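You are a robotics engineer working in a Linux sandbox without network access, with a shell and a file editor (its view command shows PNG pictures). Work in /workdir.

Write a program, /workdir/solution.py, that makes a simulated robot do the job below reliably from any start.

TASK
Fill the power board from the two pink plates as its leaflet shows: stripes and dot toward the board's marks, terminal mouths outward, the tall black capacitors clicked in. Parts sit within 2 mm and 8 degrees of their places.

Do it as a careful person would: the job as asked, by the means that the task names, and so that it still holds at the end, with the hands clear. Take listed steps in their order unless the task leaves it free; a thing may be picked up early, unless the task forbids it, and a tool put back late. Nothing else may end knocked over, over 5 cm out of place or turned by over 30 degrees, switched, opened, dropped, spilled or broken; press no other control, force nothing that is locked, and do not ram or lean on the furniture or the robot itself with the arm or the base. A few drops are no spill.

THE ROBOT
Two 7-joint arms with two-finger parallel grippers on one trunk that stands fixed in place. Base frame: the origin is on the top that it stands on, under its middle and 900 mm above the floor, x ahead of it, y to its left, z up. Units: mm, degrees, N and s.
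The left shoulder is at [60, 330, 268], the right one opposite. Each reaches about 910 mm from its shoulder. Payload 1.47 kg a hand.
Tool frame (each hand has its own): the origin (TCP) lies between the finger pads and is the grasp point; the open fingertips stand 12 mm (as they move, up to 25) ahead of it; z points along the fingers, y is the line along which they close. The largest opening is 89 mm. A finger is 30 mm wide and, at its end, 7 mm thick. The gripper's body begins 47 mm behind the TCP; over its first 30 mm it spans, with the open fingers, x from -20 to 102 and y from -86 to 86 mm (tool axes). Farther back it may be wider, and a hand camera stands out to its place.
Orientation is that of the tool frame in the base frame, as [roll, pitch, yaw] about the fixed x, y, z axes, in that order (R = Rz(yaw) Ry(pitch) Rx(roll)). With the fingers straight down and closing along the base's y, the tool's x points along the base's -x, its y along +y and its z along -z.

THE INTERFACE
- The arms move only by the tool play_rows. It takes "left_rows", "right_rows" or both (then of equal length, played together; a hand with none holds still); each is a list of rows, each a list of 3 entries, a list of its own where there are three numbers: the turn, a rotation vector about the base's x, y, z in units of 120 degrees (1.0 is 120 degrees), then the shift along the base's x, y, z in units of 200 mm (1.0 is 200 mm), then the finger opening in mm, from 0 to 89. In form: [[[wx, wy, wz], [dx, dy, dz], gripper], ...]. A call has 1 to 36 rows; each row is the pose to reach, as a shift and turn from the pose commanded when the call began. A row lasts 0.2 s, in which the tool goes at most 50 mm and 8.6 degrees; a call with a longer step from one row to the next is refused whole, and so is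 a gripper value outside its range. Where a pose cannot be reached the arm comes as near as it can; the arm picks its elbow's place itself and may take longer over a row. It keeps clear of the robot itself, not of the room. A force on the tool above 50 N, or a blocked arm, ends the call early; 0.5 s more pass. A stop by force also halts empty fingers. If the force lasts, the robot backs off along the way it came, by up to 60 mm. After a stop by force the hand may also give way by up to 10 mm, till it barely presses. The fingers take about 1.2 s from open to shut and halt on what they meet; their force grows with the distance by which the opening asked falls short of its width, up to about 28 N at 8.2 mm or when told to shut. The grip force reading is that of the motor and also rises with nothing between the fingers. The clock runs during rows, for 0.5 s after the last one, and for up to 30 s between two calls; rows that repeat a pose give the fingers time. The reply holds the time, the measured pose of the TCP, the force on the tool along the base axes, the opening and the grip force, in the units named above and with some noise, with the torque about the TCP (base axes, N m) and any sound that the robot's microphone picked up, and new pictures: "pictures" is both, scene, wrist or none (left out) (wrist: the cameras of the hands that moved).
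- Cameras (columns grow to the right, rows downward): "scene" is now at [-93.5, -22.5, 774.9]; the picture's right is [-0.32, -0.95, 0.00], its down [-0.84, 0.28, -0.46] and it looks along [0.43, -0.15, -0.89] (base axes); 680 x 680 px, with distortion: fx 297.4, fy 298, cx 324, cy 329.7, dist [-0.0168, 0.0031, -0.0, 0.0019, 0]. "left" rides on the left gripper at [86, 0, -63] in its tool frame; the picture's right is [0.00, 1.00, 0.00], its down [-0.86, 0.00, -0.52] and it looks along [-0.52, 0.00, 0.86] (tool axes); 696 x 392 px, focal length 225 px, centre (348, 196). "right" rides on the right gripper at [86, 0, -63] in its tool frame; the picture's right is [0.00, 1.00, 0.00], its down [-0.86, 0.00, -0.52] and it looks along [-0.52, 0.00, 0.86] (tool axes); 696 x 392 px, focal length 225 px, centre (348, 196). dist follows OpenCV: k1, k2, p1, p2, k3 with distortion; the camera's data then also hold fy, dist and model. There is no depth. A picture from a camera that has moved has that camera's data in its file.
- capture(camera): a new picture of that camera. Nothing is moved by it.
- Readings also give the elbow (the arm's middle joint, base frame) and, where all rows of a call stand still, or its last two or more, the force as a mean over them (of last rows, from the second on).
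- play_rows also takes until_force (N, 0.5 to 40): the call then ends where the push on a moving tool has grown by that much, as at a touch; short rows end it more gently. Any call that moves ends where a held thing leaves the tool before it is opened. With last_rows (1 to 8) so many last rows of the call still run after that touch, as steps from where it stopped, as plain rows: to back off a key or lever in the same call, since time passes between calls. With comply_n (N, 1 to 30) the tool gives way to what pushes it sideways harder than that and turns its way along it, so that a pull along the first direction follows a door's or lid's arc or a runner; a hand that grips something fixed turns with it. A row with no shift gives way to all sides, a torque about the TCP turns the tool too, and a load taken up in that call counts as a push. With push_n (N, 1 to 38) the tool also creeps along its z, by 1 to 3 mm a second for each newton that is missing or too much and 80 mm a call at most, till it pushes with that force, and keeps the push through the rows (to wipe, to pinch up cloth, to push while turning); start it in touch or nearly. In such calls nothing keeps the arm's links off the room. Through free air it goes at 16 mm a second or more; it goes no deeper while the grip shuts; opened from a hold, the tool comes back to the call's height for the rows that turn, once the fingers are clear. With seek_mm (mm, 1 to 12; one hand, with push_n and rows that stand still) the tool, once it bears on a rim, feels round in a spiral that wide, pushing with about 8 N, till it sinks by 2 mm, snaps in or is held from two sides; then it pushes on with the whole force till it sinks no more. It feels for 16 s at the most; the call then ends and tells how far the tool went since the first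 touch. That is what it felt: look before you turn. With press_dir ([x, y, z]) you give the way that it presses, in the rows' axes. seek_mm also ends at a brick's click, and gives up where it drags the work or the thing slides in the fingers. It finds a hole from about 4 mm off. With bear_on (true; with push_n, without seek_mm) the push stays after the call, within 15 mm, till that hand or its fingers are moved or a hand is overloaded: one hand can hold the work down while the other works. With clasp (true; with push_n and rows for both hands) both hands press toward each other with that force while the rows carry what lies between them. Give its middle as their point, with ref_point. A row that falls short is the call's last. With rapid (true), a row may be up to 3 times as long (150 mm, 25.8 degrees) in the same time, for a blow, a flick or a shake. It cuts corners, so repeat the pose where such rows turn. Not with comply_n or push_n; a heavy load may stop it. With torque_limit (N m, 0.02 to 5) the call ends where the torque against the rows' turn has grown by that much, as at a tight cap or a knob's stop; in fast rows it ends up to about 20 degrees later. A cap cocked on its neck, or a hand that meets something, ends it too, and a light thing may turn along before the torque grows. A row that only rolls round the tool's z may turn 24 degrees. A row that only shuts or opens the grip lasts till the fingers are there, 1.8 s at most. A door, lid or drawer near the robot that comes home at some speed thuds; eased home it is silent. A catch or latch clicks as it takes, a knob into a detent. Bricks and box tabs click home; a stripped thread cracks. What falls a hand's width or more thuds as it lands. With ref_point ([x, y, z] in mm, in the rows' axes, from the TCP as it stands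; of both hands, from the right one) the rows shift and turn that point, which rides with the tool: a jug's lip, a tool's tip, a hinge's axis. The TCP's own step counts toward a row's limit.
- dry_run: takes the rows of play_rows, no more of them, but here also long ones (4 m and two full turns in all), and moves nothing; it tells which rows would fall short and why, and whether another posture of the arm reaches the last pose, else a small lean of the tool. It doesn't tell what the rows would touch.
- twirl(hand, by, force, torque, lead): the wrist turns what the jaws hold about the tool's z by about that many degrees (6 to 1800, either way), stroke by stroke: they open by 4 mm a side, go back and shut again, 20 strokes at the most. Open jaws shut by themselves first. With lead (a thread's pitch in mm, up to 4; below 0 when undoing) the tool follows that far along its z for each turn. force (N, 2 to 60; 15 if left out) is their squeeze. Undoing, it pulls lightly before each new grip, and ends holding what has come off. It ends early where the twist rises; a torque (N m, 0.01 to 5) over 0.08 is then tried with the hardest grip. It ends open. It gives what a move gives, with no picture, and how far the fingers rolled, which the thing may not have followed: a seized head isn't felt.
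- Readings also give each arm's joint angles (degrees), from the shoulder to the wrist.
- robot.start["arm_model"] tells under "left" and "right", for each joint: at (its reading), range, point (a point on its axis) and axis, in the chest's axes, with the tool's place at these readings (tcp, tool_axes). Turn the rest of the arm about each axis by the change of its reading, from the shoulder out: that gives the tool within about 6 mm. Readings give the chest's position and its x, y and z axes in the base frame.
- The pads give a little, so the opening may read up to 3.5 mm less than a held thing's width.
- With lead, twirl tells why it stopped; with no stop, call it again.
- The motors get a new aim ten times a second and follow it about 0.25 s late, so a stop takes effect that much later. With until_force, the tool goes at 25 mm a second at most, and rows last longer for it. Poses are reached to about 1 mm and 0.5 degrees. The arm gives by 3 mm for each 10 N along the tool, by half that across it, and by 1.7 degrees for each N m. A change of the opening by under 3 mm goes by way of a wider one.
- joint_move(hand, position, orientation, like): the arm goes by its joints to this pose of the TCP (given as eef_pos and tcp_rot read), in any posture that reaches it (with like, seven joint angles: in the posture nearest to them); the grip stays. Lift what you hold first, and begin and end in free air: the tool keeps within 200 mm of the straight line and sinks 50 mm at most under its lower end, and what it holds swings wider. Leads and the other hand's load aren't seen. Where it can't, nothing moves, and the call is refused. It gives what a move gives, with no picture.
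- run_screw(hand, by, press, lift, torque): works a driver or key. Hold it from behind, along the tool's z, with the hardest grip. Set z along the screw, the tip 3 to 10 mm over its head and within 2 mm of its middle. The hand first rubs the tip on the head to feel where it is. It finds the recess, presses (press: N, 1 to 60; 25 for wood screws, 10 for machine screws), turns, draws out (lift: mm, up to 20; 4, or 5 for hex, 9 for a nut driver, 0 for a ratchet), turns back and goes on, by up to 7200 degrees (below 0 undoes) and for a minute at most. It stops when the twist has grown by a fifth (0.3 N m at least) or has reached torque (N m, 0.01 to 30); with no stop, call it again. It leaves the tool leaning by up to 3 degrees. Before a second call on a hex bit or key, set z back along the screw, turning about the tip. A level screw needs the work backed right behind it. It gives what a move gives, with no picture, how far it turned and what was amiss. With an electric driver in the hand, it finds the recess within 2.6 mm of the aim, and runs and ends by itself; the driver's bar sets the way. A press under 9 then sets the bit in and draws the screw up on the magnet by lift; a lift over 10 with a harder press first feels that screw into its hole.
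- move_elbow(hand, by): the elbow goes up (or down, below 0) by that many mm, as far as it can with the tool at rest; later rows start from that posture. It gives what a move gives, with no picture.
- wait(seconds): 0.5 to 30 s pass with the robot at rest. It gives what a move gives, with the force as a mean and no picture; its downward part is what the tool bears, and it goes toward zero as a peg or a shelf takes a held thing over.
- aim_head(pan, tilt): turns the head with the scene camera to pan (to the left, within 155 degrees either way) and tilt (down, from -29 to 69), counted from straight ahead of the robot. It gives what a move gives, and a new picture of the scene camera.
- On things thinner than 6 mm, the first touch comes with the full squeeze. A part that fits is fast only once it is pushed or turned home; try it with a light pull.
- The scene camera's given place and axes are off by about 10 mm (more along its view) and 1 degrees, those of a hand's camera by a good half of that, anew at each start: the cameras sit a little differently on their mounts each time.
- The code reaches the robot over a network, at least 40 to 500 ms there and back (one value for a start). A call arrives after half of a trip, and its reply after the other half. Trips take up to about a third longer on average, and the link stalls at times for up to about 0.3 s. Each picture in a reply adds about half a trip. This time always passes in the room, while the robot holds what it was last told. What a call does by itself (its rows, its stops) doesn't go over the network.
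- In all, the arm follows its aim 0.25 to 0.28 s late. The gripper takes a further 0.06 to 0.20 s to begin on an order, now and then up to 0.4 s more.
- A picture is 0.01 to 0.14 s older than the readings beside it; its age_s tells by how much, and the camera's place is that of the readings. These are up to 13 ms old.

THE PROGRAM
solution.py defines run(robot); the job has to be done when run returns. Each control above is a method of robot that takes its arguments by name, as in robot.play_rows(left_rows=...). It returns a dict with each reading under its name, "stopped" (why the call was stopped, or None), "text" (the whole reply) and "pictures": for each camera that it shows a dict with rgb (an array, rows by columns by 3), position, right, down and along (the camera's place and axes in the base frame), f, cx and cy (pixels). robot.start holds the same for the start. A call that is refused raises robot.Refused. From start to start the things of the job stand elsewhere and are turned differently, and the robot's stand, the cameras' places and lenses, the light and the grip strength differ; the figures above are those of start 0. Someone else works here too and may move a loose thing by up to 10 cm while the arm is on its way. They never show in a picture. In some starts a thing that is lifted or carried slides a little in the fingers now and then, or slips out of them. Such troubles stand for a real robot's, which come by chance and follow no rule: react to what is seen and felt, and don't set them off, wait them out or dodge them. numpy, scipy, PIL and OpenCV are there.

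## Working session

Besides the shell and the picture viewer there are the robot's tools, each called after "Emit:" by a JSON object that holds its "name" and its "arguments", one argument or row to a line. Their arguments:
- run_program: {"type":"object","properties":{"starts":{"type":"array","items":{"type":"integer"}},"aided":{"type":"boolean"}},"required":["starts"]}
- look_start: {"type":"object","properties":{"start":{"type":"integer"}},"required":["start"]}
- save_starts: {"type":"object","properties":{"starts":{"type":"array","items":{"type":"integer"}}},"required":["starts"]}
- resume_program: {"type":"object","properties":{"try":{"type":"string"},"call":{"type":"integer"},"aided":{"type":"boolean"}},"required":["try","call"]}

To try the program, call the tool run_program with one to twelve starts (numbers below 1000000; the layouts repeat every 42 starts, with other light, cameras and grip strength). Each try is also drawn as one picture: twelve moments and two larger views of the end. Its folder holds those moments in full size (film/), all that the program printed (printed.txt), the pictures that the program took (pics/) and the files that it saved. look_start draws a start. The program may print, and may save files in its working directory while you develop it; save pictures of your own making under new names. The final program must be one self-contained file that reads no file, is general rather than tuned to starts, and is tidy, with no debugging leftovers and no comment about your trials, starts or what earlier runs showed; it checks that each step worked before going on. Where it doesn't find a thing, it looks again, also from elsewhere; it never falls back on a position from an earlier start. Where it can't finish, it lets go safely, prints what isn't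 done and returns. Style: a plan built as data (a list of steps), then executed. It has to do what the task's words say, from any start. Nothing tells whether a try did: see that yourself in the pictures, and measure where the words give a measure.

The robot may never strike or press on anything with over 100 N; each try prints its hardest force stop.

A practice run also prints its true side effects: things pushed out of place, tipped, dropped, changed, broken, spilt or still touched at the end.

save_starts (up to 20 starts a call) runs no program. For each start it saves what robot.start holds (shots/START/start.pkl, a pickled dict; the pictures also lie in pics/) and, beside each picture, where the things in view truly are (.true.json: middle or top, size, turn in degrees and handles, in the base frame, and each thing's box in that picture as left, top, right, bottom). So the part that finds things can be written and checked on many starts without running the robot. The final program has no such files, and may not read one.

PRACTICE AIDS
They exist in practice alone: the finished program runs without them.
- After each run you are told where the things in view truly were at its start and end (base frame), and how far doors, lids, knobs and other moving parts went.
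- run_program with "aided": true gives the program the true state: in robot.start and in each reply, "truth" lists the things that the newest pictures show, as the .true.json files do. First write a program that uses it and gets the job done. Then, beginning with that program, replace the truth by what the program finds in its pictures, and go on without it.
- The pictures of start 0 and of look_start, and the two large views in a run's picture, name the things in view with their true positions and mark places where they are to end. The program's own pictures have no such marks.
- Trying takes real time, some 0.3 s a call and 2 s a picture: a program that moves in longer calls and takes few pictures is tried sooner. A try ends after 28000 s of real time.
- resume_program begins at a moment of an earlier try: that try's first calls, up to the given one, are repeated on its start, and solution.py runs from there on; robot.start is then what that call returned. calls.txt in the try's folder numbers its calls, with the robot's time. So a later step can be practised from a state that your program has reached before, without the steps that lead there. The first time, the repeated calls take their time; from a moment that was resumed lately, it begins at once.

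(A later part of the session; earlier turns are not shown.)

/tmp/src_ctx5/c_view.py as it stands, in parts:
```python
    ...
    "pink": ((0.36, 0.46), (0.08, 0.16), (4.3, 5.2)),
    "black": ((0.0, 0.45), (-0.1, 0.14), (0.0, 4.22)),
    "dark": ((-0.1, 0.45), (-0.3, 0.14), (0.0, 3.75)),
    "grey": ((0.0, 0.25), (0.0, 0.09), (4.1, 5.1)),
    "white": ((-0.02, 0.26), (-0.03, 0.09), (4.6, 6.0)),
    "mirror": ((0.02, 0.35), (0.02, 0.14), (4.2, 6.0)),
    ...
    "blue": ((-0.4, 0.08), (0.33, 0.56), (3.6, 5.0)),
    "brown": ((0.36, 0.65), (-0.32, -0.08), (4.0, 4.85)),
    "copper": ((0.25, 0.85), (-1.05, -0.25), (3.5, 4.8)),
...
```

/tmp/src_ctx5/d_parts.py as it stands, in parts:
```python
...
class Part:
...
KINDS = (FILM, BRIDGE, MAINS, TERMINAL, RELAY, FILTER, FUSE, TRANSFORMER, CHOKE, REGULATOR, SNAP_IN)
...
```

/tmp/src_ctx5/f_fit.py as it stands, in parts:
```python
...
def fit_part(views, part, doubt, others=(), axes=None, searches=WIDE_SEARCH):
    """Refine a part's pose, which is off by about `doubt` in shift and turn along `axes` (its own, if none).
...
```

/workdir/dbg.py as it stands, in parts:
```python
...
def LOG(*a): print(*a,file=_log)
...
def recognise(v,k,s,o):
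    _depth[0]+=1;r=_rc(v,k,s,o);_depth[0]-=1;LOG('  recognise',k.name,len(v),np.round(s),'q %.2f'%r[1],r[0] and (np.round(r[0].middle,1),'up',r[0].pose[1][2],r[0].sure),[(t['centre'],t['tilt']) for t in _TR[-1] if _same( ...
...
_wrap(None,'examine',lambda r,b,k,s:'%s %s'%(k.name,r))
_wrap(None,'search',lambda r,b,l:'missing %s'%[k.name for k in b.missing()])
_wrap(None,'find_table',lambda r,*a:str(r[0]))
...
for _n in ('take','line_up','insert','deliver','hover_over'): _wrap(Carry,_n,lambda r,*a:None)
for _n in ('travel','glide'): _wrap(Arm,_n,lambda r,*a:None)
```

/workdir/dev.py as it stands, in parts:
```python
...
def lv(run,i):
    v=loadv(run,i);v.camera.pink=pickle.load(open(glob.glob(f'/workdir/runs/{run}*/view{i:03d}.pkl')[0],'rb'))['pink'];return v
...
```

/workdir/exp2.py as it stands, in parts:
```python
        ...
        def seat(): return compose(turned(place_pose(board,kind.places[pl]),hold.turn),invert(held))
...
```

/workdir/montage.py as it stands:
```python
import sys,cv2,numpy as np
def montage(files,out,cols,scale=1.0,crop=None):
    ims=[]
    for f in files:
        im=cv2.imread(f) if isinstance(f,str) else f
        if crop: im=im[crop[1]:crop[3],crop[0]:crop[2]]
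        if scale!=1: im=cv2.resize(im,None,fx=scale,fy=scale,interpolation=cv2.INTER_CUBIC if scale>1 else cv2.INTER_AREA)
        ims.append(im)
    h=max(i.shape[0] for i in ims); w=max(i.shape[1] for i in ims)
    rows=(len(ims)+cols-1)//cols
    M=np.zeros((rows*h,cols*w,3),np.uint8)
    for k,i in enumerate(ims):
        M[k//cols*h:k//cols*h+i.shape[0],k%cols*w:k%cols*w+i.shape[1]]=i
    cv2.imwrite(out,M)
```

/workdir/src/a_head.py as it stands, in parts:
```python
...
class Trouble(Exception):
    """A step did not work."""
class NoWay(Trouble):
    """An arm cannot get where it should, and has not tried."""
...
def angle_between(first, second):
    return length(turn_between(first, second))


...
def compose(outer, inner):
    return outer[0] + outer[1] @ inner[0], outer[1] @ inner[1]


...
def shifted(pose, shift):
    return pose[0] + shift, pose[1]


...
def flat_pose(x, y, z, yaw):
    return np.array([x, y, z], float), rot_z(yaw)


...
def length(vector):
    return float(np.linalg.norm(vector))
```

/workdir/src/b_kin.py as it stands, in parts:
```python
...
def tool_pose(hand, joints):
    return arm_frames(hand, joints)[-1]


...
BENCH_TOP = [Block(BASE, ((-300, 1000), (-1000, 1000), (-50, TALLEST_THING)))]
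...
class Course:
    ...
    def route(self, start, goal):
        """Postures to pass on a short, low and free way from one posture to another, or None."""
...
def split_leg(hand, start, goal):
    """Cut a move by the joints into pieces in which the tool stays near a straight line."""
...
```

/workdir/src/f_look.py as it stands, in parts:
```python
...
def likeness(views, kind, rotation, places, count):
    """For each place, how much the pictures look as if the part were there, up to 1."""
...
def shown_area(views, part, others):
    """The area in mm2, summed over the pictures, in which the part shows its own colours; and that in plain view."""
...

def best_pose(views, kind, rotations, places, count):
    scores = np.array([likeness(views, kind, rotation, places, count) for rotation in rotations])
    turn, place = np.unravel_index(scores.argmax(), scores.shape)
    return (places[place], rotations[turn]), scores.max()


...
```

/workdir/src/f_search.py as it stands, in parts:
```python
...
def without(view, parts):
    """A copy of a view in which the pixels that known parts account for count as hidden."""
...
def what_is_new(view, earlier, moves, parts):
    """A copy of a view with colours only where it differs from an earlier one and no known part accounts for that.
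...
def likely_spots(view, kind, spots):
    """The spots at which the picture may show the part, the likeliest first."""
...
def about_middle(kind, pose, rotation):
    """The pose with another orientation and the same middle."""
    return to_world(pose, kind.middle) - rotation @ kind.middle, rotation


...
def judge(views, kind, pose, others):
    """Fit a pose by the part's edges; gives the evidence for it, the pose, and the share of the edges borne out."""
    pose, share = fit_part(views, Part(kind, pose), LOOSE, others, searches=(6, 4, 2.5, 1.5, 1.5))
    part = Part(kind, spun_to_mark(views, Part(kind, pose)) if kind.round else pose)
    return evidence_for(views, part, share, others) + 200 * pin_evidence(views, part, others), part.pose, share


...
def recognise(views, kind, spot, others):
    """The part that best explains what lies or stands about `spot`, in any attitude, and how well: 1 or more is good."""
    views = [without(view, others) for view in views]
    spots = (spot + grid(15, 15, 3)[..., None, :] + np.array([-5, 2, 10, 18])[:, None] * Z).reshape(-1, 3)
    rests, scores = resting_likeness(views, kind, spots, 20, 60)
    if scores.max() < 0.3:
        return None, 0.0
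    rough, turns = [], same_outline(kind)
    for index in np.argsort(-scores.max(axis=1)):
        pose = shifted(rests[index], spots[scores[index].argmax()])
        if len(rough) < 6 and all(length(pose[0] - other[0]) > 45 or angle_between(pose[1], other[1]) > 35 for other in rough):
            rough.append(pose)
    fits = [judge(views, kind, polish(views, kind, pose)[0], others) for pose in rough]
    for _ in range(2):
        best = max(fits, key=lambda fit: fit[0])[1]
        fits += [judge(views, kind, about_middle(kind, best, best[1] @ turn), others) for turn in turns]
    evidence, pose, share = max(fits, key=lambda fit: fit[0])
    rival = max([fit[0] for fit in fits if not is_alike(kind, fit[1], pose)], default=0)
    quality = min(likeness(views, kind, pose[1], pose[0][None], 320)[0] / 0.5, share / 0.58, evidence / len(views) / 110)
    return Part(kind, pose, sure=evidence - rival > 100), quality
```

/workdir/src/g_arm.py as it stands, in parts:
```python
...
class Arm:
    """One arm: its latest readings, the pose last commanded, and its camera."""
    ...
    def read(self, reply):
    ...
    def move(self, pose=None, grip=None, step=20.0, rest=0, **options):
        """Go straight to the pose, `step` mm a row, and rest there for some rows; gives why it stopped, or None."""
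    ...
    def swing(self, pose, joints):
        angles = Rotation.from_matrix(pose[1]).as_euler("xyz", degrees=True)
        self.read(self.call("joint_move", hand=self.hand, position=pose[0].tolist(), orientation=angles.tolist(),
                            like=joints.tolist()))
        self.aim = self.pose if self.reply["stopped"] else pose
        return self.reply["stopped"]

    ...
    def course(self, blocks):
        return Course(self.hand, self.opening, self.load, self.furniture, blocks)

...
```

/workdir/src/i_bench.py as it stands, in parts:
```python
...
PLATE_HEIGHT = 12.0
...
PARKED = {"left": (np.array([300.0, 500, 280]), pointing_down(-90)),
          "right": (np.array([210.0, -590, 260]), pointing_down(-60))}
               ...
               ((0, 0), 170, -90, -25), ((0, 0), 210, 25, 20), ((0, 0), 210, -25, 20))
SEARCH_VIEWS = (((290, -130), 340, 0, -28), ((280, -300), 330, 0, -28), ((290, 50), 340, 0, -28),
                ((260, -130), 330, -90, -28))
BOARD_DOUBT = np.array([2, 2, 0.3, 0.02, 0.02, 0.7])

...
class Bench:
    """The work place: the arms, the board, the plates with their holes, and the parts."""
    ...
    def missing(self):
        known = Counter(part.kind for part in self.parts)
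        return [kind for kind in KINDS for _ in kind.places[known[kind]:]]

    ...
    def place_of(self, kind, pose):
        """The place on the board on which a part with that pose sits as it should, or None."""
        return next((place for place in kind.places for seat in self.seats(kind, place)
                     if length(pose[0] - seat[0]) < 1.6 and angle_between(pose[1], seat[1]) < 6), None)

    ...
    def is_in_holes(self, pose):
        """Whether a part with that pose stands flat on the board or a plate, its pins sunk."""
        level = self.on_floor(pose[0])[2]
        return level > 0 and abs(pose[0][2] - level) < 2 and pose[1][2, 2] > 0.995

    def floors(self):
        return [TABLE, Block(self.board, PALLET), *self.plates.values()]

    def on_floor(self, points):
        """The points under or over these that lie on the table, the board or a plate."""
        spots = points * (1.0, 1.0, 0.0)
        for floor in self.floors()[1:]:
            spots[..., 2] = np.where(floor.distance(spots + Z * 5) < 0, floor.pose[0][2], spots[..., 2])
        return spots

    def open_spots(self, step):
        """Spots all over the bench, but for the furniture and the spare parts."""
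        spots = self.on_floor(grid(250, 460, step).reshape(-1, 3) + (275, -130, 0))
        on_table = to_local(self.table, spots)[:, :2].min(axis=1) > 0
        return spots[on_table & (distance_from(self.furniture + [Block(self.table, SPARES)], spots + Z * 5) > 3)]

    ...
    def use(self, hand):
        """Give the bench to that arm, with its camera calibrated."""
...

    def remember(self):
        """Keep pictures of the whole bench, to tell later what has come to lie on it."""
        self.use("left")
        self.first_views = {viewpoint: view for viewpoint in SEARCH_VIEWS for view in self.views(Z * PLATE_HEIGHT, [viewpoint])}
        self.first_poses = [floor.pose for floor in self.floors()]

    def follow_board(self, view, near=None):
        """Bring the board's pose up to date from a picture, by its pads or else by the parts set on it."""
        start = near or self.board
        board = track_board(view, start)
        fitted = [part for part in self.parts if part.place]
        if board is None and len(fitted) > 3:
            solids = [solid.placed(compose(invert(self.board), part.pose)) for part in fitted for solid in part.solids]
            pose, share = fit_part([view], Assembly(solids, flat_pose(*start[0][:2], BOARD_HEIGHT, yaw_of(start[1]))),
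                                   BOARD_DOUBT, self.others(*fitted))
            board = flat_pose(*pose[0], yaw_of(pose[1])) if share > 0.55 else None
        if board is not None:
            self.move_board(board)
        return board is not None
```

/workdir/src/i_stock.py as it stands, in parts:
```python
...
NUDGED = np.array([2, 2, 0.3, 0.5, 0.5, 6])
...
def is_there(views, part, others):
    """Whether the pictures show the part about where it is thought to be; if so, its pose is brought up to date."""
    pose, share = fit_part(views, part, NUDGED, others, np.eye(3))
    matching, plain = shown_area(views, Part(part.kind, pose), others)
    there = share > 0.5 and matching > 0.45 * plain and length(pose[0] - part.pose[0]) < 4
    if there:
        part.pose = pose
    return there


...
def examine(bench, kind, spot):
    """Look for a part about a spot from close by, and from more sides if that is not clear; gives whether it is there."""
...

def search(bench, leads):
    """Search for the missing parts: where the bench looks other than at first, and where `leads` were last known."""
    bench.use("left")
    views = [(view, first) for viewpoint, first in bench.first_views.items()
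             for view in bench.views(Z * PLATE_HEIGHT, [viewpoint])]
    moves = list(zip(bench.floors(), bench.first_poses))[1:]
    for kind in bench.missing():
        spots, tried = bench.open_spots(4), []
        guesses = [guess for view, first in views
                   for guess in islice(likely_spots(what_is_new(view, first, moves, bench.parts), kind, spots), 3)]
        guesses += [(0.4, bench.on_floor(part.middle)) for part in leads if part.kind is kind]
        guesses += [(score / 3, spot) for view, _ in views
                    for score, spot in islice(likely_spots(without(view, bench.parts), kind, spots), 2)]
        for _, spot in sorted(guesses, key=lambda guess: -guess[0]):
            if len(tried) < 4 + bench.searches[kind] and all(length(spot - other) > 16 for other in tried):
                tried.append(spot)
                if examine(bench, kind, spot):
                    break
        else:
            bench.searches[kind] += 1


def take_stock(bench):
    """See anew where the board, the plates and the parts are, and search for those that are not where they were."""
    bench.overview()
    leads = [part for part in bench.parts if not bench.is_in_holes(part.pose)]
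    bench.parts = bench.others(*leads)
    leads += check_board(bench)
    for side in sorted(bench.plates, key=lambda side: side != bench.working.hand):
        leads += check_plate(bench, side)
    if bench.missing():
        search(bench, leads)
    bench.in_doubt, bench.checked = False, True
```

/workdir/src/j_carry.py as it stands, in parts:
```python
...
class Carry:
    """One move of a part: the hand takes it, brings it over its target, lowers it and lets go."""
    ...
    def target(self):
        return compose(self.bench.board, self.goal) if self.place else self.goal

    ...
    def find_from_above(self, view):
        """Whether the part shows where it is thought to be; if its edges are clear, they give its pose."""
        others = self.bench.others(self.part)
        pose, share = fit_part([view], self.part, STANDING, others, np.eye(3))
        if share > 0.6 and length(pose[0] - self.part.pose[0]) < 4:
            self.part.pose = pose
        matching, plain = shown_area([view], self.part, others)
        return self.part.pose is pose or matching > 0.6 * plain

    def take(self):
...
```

View /workdir/v/a.png

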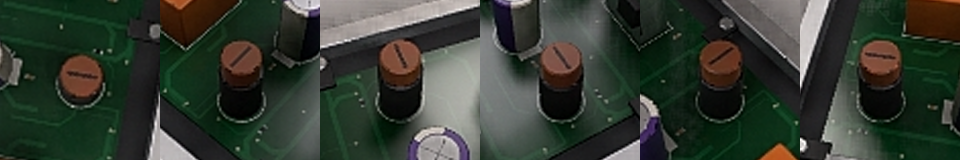

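```bash
cd /workdir && export OMP_NUM_THREADS=1 OPENBLAS_NUM_THREADS=1 && python - <<'E'
def sub(f,a,b,n=1):
    s=open(f).read();assert s.count(a)>=1,(f,a);open(f,'w').write(s.replace(a,b) if n==0 else s.replace(a,b,n))
f='src/c_view.py'
sub(f,'"black": ((0.0, 0.45), (-0.1, 0.14), (0.0, 4.22))','"black": ((-0.08, 0.45), (-0.13, 0.14), (0.0, 4.22))')
sub(f,'"brown": ((0.36, 0.65), (-0.32, -0.08), (4.0, 4.85))','"brown": ((0.33, 0.65), (-0.34, -0.08), (3.7, 4.85))')
sub(f,'"white": ((-0.02, 0.26), (-0.03, 0.09), (4.6, 6.0))','"white": ((-0.03, 0.26), (-0.04, 0.09), (4.5, 6.0))')
E
cat > t_neg.py <<'E'
from dev import *
import re,sys
from multiprocessing import Pool
KN={k.name:k for k in KINDS}
def jobs(run):
    ids=[];board=None
    for l in open(f'runs/{run}/log.txt'):
        if 'VIEW' in l: ids.append(int(l.split()[1]))
        if 'follow_board True' in l: board=flat_pose(*map(float,re.search(r'\[(.*?)\]',l).group(1).split()))
        m=re.match(r'  recognise (.*?) (\d) \[(.*?)\]',l)
        if m: yield run,m.group(1),ids[-int(m.group(2)):],np.array(m.group(3).split(),float),board
def one(j):
    run,k,ids,spot,board=j;K=KN[k];V=[lv(run,i) for i in ids]
    P=[Part(x,compose(board,flat_pose(*pl,0,0))) for x in KINDS for pl in x.places];me=min((p for p in P if p.kind is K),key=lambda p:length(p.pose[0]-spot));O=[p for p in P if p is not me]
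    p,q=recognise(V,K,spot,O)
    if p is None: return '%s none'%k[:6]
    W=[without(v,O) for v in V];e,_,s=judge(W,K,p.pose,O)
    return '%s v%d %s like %.2f share %.2f ev %.0f q %.2f'%(k[:6],len(V),'TRUE ' if length(p.middle-me.middle)<3 else 'false',likeness(W,K,p.pose[1],p.pose[0][None],320)[0],s,e/len(V),q)
if __name__=='__main__':
    J=[j for r in ('018_start168','018_start169') for j in list(jobs(r))[:22]]
    for r in sorted(Pool(2).map(one,J,1),key=lambda r:r.split(' v')[-1][2:]): print(r)
E
timeout 550 python t_neg.py; python - <<'E'
from dev import *
for run,b,pos,neg in (('018_start168',flat_pose(305,-214,19,-101),range(123,128),range(2,7)),):
    for name,ids in (('full',pos),('empty',neg)):
        V=[lv(run,i) for i in ids];B=Bench.__new__(Bench);B.board=b if name=='full' else flat_pose(306.9,-215.9,19,-102)
        for v in V: v.camera.error=lv(run,7).camera.error if name=='empty' else v.camera.error
        P=[Part(x,compose(B.board,flat_pose(*pl,0,0))) for x in KINDS for pl in x.places];o=[]
        for p in P:
            O=[q for q in P if q is not p] if name=='full' else []
            pose,s=fit_part(V,p,NUDGED,O,np.eye(3));m,pl=shown_area(V,Part(p.kind,pose),O);o.append('%s %.2f/%.2f'%(p.kind.name[:4],s,m/pl))
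        print(name,*o)
E
```

```text
snap-i v3 TRUE  like 0.70 share 0.86 ev 202 q 1.40
snap-i v3 TRUE  like 0.72 share 0.84 ev 175 q 1.44
snap-i v3 TRUE  like 0.72 share 0.87 ev 200 q 1.44
snap-i v3 TRUE  like 0.73 share 0.83 ev 173 q 1.45
regula v6 TRUE  like 0.74 share 0.77 ev 200 q 1.33
regula v3 TRUE  like 0.74 share 0.84 ev 273 q 1.45
regula v3 TRUE  like 0.74 share 0.85 ev 294 q 1.48
regula v3 TRUE  like 0.78 share 0.82 ev 322 q 1.42
fuse h v3 TRUE  like 0.78 share 0.85 ev 116 q 1.07
fuse h v6 TRUE  like 0.80 share 0.83 ev 108 q 1.01
fuse h v6 TRUE  like 0.80 share 0.85 ev 116 q 1.06
fuse h v3 TRUE  like 0.80 share 0.86 ev 115 q 1.05
fuse h v6 TRUE  like 0.80 share 0.86 ev 122 q 1.11
fuse h v3 TRUE  like 0.80 share 0.90 ev 126 q 1.15
fuse h v3 TRUE  like 0.83 share 0.84 ev 122 q 1.13
fuse h v6 TRUE  like 0.83 share 0.86 ev 117 q 1.08
transf v3 TRUE  like 0.87 share 0.77 ev 586 q 1.33
transf v3 TRUE  like 0.91 share 0.76 ev 664 q 1.32
transf v3 TRUE  like 0.93 share 0.74 ev 651 q 1.28
fuse h v6 false like 0.22 share 0.83 ev 6 q 0.07
fuse h v3 false like 0.26 share 0.51 ev 2 q 0.13
fuse h v3 false like 0.40 share 0.41 ev 0 q 0.12
fuse h v3 false like 0.42 share 0.52 ev 4 q 0.11
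fuse h v3 false like 0.45 share 0.73 ev 90 q 0.88
fuse h v3 false like 0.48 share 0.59 ev 30 q 0.31
fuse h v3 false like 0.49 share 0.39 ev 36 q 0.33
fuse h v3 false like 0.49 share 0.50 ev -6 q 0.08
fuse h v3 false like 0.50 share 0.50 ev 2 q 0.04
regula v3 false like 0.55 share 0.48 ev -129 q -1.08
fuse h v6 false like 0.55 share 0.53 ev 53 q 0.51
fuse h v6 false like 0.55 share 0.65 ev 68 q 0.56
fuse h v6 false like 0.57 share 0.37 ev 39 q 0.49
fuse h v6 false like 0.57 share 0.76 ev 4 q 0.09
fuse h v3 false like 0.58 share 0.41 ev 30 q 0.31
regula v3 false like 0.58 share 0.54 ev -70 q -0.50
fuse h v3 false like 0.59 share 0.41 ev 36 q 0.33
fuse h v3 false like 0.61 share 0.79 ev 22 q 0.21
fuse h v3 false like 0.61 share 0.87 ev 6 q 0.10
regula v3 false like 0.63 share 0.51 ev -172 q -1.56
regula v3 false like 0.65 share 0.69 ev 113 q 1.20
fuse h v3 false like 0.65 share 0.88 ev 6 q 0.12
regula v3 false like 0.66 share 0.59 ev -97 q -0.49
fuse h v3 false like 0.66 share 0.67 ev 5 q 0.09
fuse h v3 false like 0.68 share 0.86 ev 21 q 0.14
full film 0.91/0.57 film 0.90/0.72 brid 0.90/0.86 main 0.87/0.62 outp 0.89/0.65 outp 0.93/0.62 outp 0.93/0.65 outp 0.94/0.62 filt 0.86/0.61 filt 0.88/0.57 filt 0.87/0.55 fuse 0.87/0.72 tran 0.83/0.75 ring 0.89/0.72 regu 0.81/0.26 snap 0.86/0.57 snap 0.84/0.50
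empty film 0.55/0.00 film 0.56/0.00 brid 0.62/0.04 main 0.53/0.08 outp 0.57/0.31 outp 0.60/0.04 outp 0.46/0.00 outp 0.46/0.00 filt 0.61/0.06 filt 0.56/0.06 filt 0.55/0.02 fuse 0.53/0.04 tran 0.48/0.06 ring 0.69/0.00 regu 0.36/0.19 snap 0.48/0.12 snap 0.50/0.13
```

```bash
cd /workdir && export OMP_NUM_THREADS=1 OPENBLAS_NUM_THREADS=1 && grep -h 'recognise regul' runs/018*/log.txt | sed 's/  */ /g'| cut -c1-170; python - <<'E'
import re,glob
from collections import defaultdict
D=defaultdict(list)
for f in glob.glob('/workdir/runs/018*/log.txt'):
    for l in open(f):
        m=re.match(r'  fit_part (.*?) share (\S+)',l)
        if m: k,s=m.groups()
        m=re.match(r'  find_from_above (\w+) colour (\S+)',l)
        if m: D[k].append('%s+%s'%(s,m.group(2)))
for k in D: print(k,*D[k][:8])
E
```

```text
 recognise regulator 3 [ 343. -298. 19.] q 1.48 (array([ 338.8, -303.9, 37.7]), 'up', array([0., 0., 1.]), np.True_) [([339.0, -304.0, 35.0], 0)]
 recognise regulator 3 [ 359. -258. 19.] q -0.39 (array([ 354.8, -244.7, 45. ]), 'up', array([-0.94, -0.13, -0.32]), np.True_) []
 recognise regulator 3 [ 339. -302. 19.] q 1.44 (array([ 339. , -303.9, 37.7]), 'up', array([-0. , 0.01, 1. ]), np.True_) [([339.0, -304.0, 35.0], 0)]
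 recognise regulator 3 [ 355. -218. 19.] q -0.70 (array([ 359.6, -218.1, 38.9]), 'up', array([-0.1 , -0.14, -0.98]), np.False_) []
 recognise regulator 3 [ 347. -258. 19.] q -1.08 (array([ 350.5, -265.4, 55.7]), 'up', array([ 0.14, -0.18, -0.97]), np.False_) []
 recognise regulator 3 [ 339. -302. 19.] q 1.44 (array([ 338.9, -304. , 37.9]), 'up', array([-0. , 0.01, 1. ]), np.True_) [([339.0, -304.0, 35.0], 0)]
 recognise regulator 3 [ 351. -218. 19.] q -0.55 (array([ 354.5, -209.6, 39.4]), 'up', array([ 0.01, 0.06, -1. ]), np.False_) []
 recognise regulator 3 [ 359. -258. 19.] q -0.52 (array([ 345.3, -245.6, 43.7]), 'up', array([1. , 0.02, 0.05]), np.False_) []
 recognise regulator 3 [ 343. -302. 19.] q 1.33 (array([ 342.6, -305.1, 37.5]), 'up', array([ 0., -0., 1.]), np.True_) [([338.0, -304.0, 35.0], 0)]
 recognise regulator 3 [ 379. -270. 19.] q -1.25 (array([ 369.7, -253.7, 42.9]), 'up', array([ 0.37, -0.13, -0.92]), np.False_) [([361.0, -296.0, 35.0], 0)]
 recognise regulator 3 [ 363. -294. 19.] q 1.42 (array([ 361.6, -295.7, 37.8]), 'up', array([-0. , 0.02, 1. ]), np.True_) [([361.0, -296.0, 35.0], 0)]
 recognise regulator 3 [ 383. -270. 19.] q -1.35 (array([ 372.7, -254.7, 53.5]), 'up', array([-0.96, 0.05, 0.27]), np.False_) [([361.0, -296.0, 35.0], 0)]
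 recognise regulator 3 [ 371. -242. 19.] q -0.69 (array([ 371.1, -235.6, 39.8]), 'up', array([-0.08, -0.06, -0.99]), np.True_) []
 recognise regulator 3 [ 363. -274. 19.] q 0.87 (array([ 362.9, -290.8, 37.7]), 'up', array([0.02, 0.05, 1. ]), np.True_) [([361.0, -296.0, 35.0], 0)]
 recognise regulator 6 [ 363. -291. 19.] q 1.32 (array([ 361.6, -295.9, 38. ]), 'up', array([0. , 0.01, 1. ]), np.True_) [([361.0, -296.0, 35.0], 0)]
 recognise regulator 3 [ 383. -270. 19.] q -1.29 (array([ 370.6, -252.7, 42.9]), 'up', array([ 0.45, -0.04, -0.89]), np.False_) [([361.0, -296.0, 35.0], 0)]
 recognise regulator 3 [ 371. -242. 19.] q -0.04 (array([ 375.1, -232.8, 50.4]), 'up', array([-0.41, -0.2 , -0.89]), np.True_) []
 recognise regulator 3 [ 363. -274. 19.] q 1.27 (array([ 361.8, -296.1, 37.4]), 'up', array([0.01, 0.04, 1. ]), np.True_) [([361.0, -296.0, 35.0], 0)]
 recognise regulator 3 [ 383. -266. 19.] q -1.11 (array([ 373.9, -256.9, 56.1]), 'up', array([-0.01, -0.01, -1. ]), np.True_) [([361.0, -296.0, 35.0], 0)]
 recognise regulator 3 [ 371. -210. 19.] q -0.63 (array([ 372.9, -193.4, 42.7]), 'up', array([-0.08, -0.33, -0.94]), np.True_) []
 recognise regulator 3 [ 363. -274. 19.] q 1.29 (array([ 362.1, -296.1, 38. ]), 'up', array([0.02, 0.04, 1. ]), np.True_) [([361.0, -296.0, 35.0], 0)]
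film capacitor 1.00+0.94 0.93+0.66 0.98+0.95 0.60+0.95 1.00+0.91 0.93+0.64 1.00+0.92 0.96+0.67
bridge rectifier 1.00+0.75 1.00+0.81 1.00+0.84 0.96+0.73
mains terminal 0.95+0.93 0.91+0.77 0.97+0.96 0.88+0.70
output terminal 0.98+0.80 0.96+0.60 1.00+0.74 0.89+0.62 0.99+0.87 0.88+0.60 1.00+0.71 0.96+0.62
output relay 0.95+0.83 0.80+0.75 0.90+0.84 0.97+0.48 0.97+0.89 0.76+0.75 0.86+0.88 0.93+0.53
filter capacitor 0.94+0.86 0.96+0.32 0.96+0.86 0.96+0.34 0.92+0.91 0.97+0.65 0.93+0.91 0.98+0.31
fuse holder 0.86+0.83 0.87+0.48 0.92+0.80 0.84+0.58
transformer 0.95+0.90 0.68+0.81 0.87+0.91 0.86+0.81 0.70+0.80 0.66+0.74
ring choke 0.83+0.85 0.83+0.83 0.94+0.87 0.90+0.83
regulator 0.88+0.63 0.94+0.33 0.86+0.73 0.84+0.30 0.83+0.31 0.93+0.28
snap-in capacitor 0.98+0.94 0.91+0.52 0.94+0.82 0.97+0.44 0.98+0.93 0.93+0.48 0.94+0.81 0.96+0.41
```

```bash
cd /workdir && export OMP_NUM_THREADS=1 OPENBLAS_NUM_THREADS=1 && python - <<'E'
def sub(f,a,b,n=1):
    s=open(f).read();assert s.count(a)>=1,(f,a);open(f,'w').write(s.replace(a,b) if n==0 else s.replace(a,b,n))
f='src/f_look.py'
sub(f,'''def best_pose(''','''def is_shown(views, part, share, others):
    """Whether a part's colours and the share of its edges that the pictures bear out say that it is there."""
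    matching, plain = shown_area(views, part, others)
    return share > 0.4 and share + matching / max(plain, 1) > 0.97


def best_pose(''')
f='src/f_search.py'
sub(f,'''    for _ in range(2):
        best = max(fits, key=lambda fit: fit[0])[1]
        fits += [judge(views, kind, about_middle(kind, best, best[1] @ turn), others) for turn in turns]
''','''    for _ in range(2):
        best = max(fits, key=lambda fit: fit[0])[1]
        starts = [about_middle(kind, best, best[1] @ turn) for turn in turns]
        starts += [shifted(best, side * axis) for axis, side in product(best[1].T, (-4.5, 4.5))]
        fits += [judge(views, kind, start, others) for start in starts]
''')
sub(f,'[0] / 0.5, share / 0.58, evidence / len(views) / 110)','[0] / 0.55, share / 0.58, evidence / len(views) / 100)')
f='src/i_stock.py'
sub(f,'''    matching, plain = shown_area(views, Part(part.kind, pose), others)
    there = share > 0.5 and matching > 0.45 * plain and length(pose[0] - part.pose[0]) < 4
''','''    there = length(pose[0] - part.pose[0]) < 4 and is_shown(views, Part(part.kind, pose), share, others)
''')
s=open(f).read()
a=s.index('def search(');b=s.index('def take_stock')
s=s[:a]+'''def guesses(bench, kind, leads):
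    """Spots at which a missing part may be: where one was, where the bench looks other than at first, and elsewhere."""
    def best_in(views):
        found = [guess for view in views for guess in islice(likely_spots(view, kind, bench.open_spots(4)), 3)]
        return [spot for _, spot in sorted(found, key=lambda guess: -guess[0])[:4 + bench.searches[kind]]]

    yield from (bench.on_floor(part.middle) for part in leads if part.kind is kind)
    moves, views = list(zip(bench.floors(), bench.first_poses))[1:], []
    for hand in sorted(PARKED, key=lambda hand: hand != bench.working.hand):
        pairs = [(view, bench.first_views.get((hand, viewpoint), view)) for viewpoint, view in bench.wide_views(hand)]
        yield from best_in(what_is_new(view, first, moves, bench.parts) for view, first in pairs)
        views += [view for view, _ in pairs]
    yield from best_in(without(view, bench.parts) for view in views)


def search(bench, kind, leads):
    tried = []
    for spot in guesses(bench, kind, leads):
        if all(length(spot - other) > 16 for other in tried):
            tried.append(spot)
            if examine(bench, kind, spot):
                return
    bench.searches[kind] += 1


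'''+s[b:]
s=s.replace('''    if bench.missing():
        search(bench, leads)
''','''    for kind in bench.missing():
        search(bench, kind, leads)
''')
open(f,'w').write(s)
f='src/i_bench.py'
s=open(f).read()
a=s.index('SEARCH_VIEWS =');b=s.index('BOARD_DOUBT =')
s=s[:a]+'''WIDE_VIEWS = {"left": (((290, -130), 340, 0, -28), ((290, 50), 340, 0, -28)),
              "right": (((290, -130), 340, 0, -28), ((290, -330), 340, 0, -28))}
'''+s[b:]
a=s.index('    def remember');b=s.index('    def follow_board')
s=s[:a]+'''    def wide_views(self, hand):
        self.use(hand)
        return [(viewpoint, view) for viewpoint in WIDE_VIEWS[hand] for view in self.views(Z * PLATE_HEIGHT, [viewpoint])]

    def remember(self):
        """Keep pictures of the whole bench, to tell later what has come to lie on it."""
        self.first_views = {(hand, viewpoint): view for hand in PARKED for viewpoint, view in self.wide_views(hand)}
        self.first_poses = [floor.pose for floor in self.floors()]

'''+s[b:]
s=s.replace("< 1.6 and angle_between(pose[1], seat[1]) < 6)","< 2.4 and angle_between(pose[1], seat[1]) < 6)")
open(f,'w').write(s)
f='src/j_carry.py'
sub(f,'''        if share > 0.6 and length(pose[0] - self.part.pose[0]) < 4:
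            self.part.pose = pose
        matching, plain = shown_area([view], self.part, others)
        return self.part.pose is pose or matching > 0.6 * plain
''','''        if length(pose[0] - self.part.pose[0]) > (4 if share > 0.6 else 8):
            return False
        shown = is_shown([view], Part(self.kind, pose), share, others)
        if shown and share > 0.6:
            self.part.pose = pose
        return shown
''')
f='dbg.py'
sub(f,"lambda r,b,l:'missing","lambda r,b,k,l:'missing")
sub(f,"for _n in ('travel','glide')","for _n in ('travel','glide','call')")
E
cat > exp8.py <<'E'


# ---- practice only: let the part fall at a random moment of some carries
_rng=np.random.default_rng();_swing=Arm.swing;_deliver=Carry.deliver;_armed=[0];_count=[0]
def _dl(s):
    routine=s.bench.is_in_holes(s.part.pose) and s.place
    if routine and _count[0]<DROPS and _rng.random()<RATE*(1.6 if len(s.kind.places)==1 else 0.8):
        _count[0]+=1;arm=s.arm;go=arm.travel
        def travel(choices,blocks=BENCH_TOP):
            del arm.travel;goal=next(iter(choices));stops=arm.course(blocks).route(arm.joints,goal)
            if not stops: raise NoWay('no way')
            pts=[arm.joints]+stops;f=_rng.uniform(0,1)*len(stops);k=int(f)
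            for q in stops[:k]+[pts[k]+(f-k)*(pts[k+1]-pts[k])]:
                for j in split_leg(arm.hand,arm.joints,q): arm.swing(tool_pose(arm.hand,j),j)
            d=(s.target[0]-arm.pose[0])*(1,1,0)
            arm.move(shifted(arm.aim,d/max(1,length(d))*_rng.uniform(0,10)),grip=s.hold.opening+4,step=6,rest=4);arm.move(shifted(arm.aim,Z*25));arm.move(grip=0,rest=2)
            LOG('#### FORCED DROP',s.kind.name);raise Trouble('forced drop')
        arm.travel=travel
    try: _deliver(s)
    finally: s.arm.__dict__.pop('travel',None)
Carry.deliver=_dl
DROPS,RATE=3,0.2
E
python build.py dbg.py exp8.py
```

```text
(no output)
```

Emit:
{"name": "run_program", "arguments": {
  "starts": [170,171,172,173,185,189],
  "aided": true
}}

```text
start 170: the simulator could not run this start; take another

start 171: the simulator could not run this start; take another

start 172: the simulator could not run this start; take another

start 173: the simulator could not run this start; take another

start 185: the program ran to its end; ended at 2660 s after 1201 calls; force stops 0; side effects: none; picture: runs/019_start185/film.png
truly, at the start (base frame, mm): solder pallet middle [329.0, -234.0, 12.0], turned -94.0 degrees; potted transformer middle [429.0, 78.0, 25.0], turned -7.0 degrees; finned regulator middle [418.0, 7.0, 27.0], turned -97.0 degrees; ring choke middle [376.0, 84.0, 24.0], turned -97.0 degrees; bridge rectifier middle [367.0, 13.0, 14.0], turned -7.0 degrees; film capacitor middle [330.0, 90.0, 18.0], turned -97.0 degrees; film capacitor middle [321.0, 18.0, 18.0], turned -7.0 degrees; mains terminal middle [280.0, 58.0, 18.0], turned -97.0 degrees; filter capacitor middle [350.0, -413.0, 21.0], turned -92.0 degrees; filter capacitor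 middle [348.0, -461.0, 21.0], turned 88.0 degrees; filter capacitor middle [346.0, -508.0, 21.0], turned 178.0 degrees; upright fuse holder middle [252.0, -505.0, 21.0], turned -2.0 degrees; output relay middle [301.0, -421.0, 19.0], turned 88.0 degrees; output relay middle [298.0, -491.0, 19.0], turned -92.0 degrees; output terminal middle [256.0, -409.0, 18.0], turned -92.0 degrees; output terminal middle [254.0, -457.0, 18.0], turned 88.0 degrees
truly, at the end (base frame, mm): solder pallet middle [328.0, -233.0, 12.0], turned -95.0 degrees; potted transformer middle [387.0, -162.0, 32.0], turned -95.0 degrees; finned regulator middle [371.0, -319.0, 35.0], turned -95.0 degrees; ring choke middle [343.0, -150.0, 31.0], turned -95.0 degrees; bridge rectifier middle [340.0, -192.0, 21.0], turned -95.0 degrees; film capacitor middle [307.0, -147.0, 25.0], turned 85.0 degrees; film capacitor middle [304.0, -192.0, 25.0], turned 85.0 degrees; mains terminal middle [270.0, -159.0, 25.0], turned -94.0 degrees; filter capacitor middle [331.0, -296.0, 28.0], turned -94.0 degrees; filter capacitor middle [336.0, -230.0, 28.0], turned -96.0 degrees; filter capacitor middle [334.0, -263.0, 28.0], turned -95.0 degrees; upright fuse holder middle [329.0, -327.0, 29.0], turned 85.0 degrees; output relay middle [299.0, -253.0, 26.0], turned -94.0 degrees; output relay middle [294.0, -307.0, 26.0], turned -94.0 degrees; output terminal middle [263.0, -250.0, 25.0], turned -95.0 degrees; output terminal middle [259.0, -304.0, 25.0], turned -95.0 degrees
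Trouble in 'set the film capacitor at (-84, -28)': the left arm has no free way
Trouble in 'set the mains terminal at (-70, -64)': forced drop
Trouble in 'set the mains terminal at (-70, -64)': the left arm has no free way
Trouble in 'set the mains terminal at (-70, -64)': the right arm has no free way
Trouble in 'set the mains terminal at (-70, -64)': the left arm was stopped on its way (stopped (left hand): the held thing left the tool; the commanded pose is now the measured one)
Trouble in 'set the mains terminal at (-70, -64)': the board is not where it was
Trouble in 'set the fuse holder at (94, 8)': the right arm was stopped on its way (stopped (right hand): the held thing left the tool; the commanded pose is now the measured one)
The board is filled.
views 342 worst [1.8 1.2] ['snap-i unseen'] cpu 483

start 189: the simulator could not run this start; take another
```

```bash
cd /workdir && ls && wc -l src/*.py && ls runs | tail -20
```

```text
build.py
cal008.pkl
cams009.pkl
ctx.py
dbg.py
dev.py
drops.py
exp1.py
exp2.py
exp3.py
exp4.py
exp5.py
exp6.py
exp7.py
exp8.py
geo.py
kin.py
layouts.py
lib0.py
lib1.py
montage.py
pics
prep011.pkl
prep011.py
rec.pkl
runs
scn.py
seeks.py
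shots
solution.py
src
src_old
start0
summ.py
t_a.py
t_b.py
t_cal.py
t_cal2.py
t_chain.py
t_col.py
t_dims.py
t_find.py
t_flip.py
t_neg.py
t_ov.py
t_plan.py
t_rec.py
t_stand.py
v
   100 src/a_head.py
   254 src/b_kin.py
   128 src/c_view.py
   226 src/d_parts.py
    95 src/e_board.py
   101 src/f_fit.py
   188 src/f_look.py
   134 src/f_search.py
   121 src/g_arm.py
   170 src/h_hold.py
   269 src/i_bench.py
   119 src/i_stock.py
   222 src/j_carry.py
   177 src/k_plan.py
  2304 total
016_start141
016_start142
016_start143
016_start144
016_start145
016_start146
016_start147
016_start148
017_start128
017_start140
017_start147
017_start159
018_start168
018_start169
019_start170
019_start171
019_start172
019_start173
019_start185
019_start189
```

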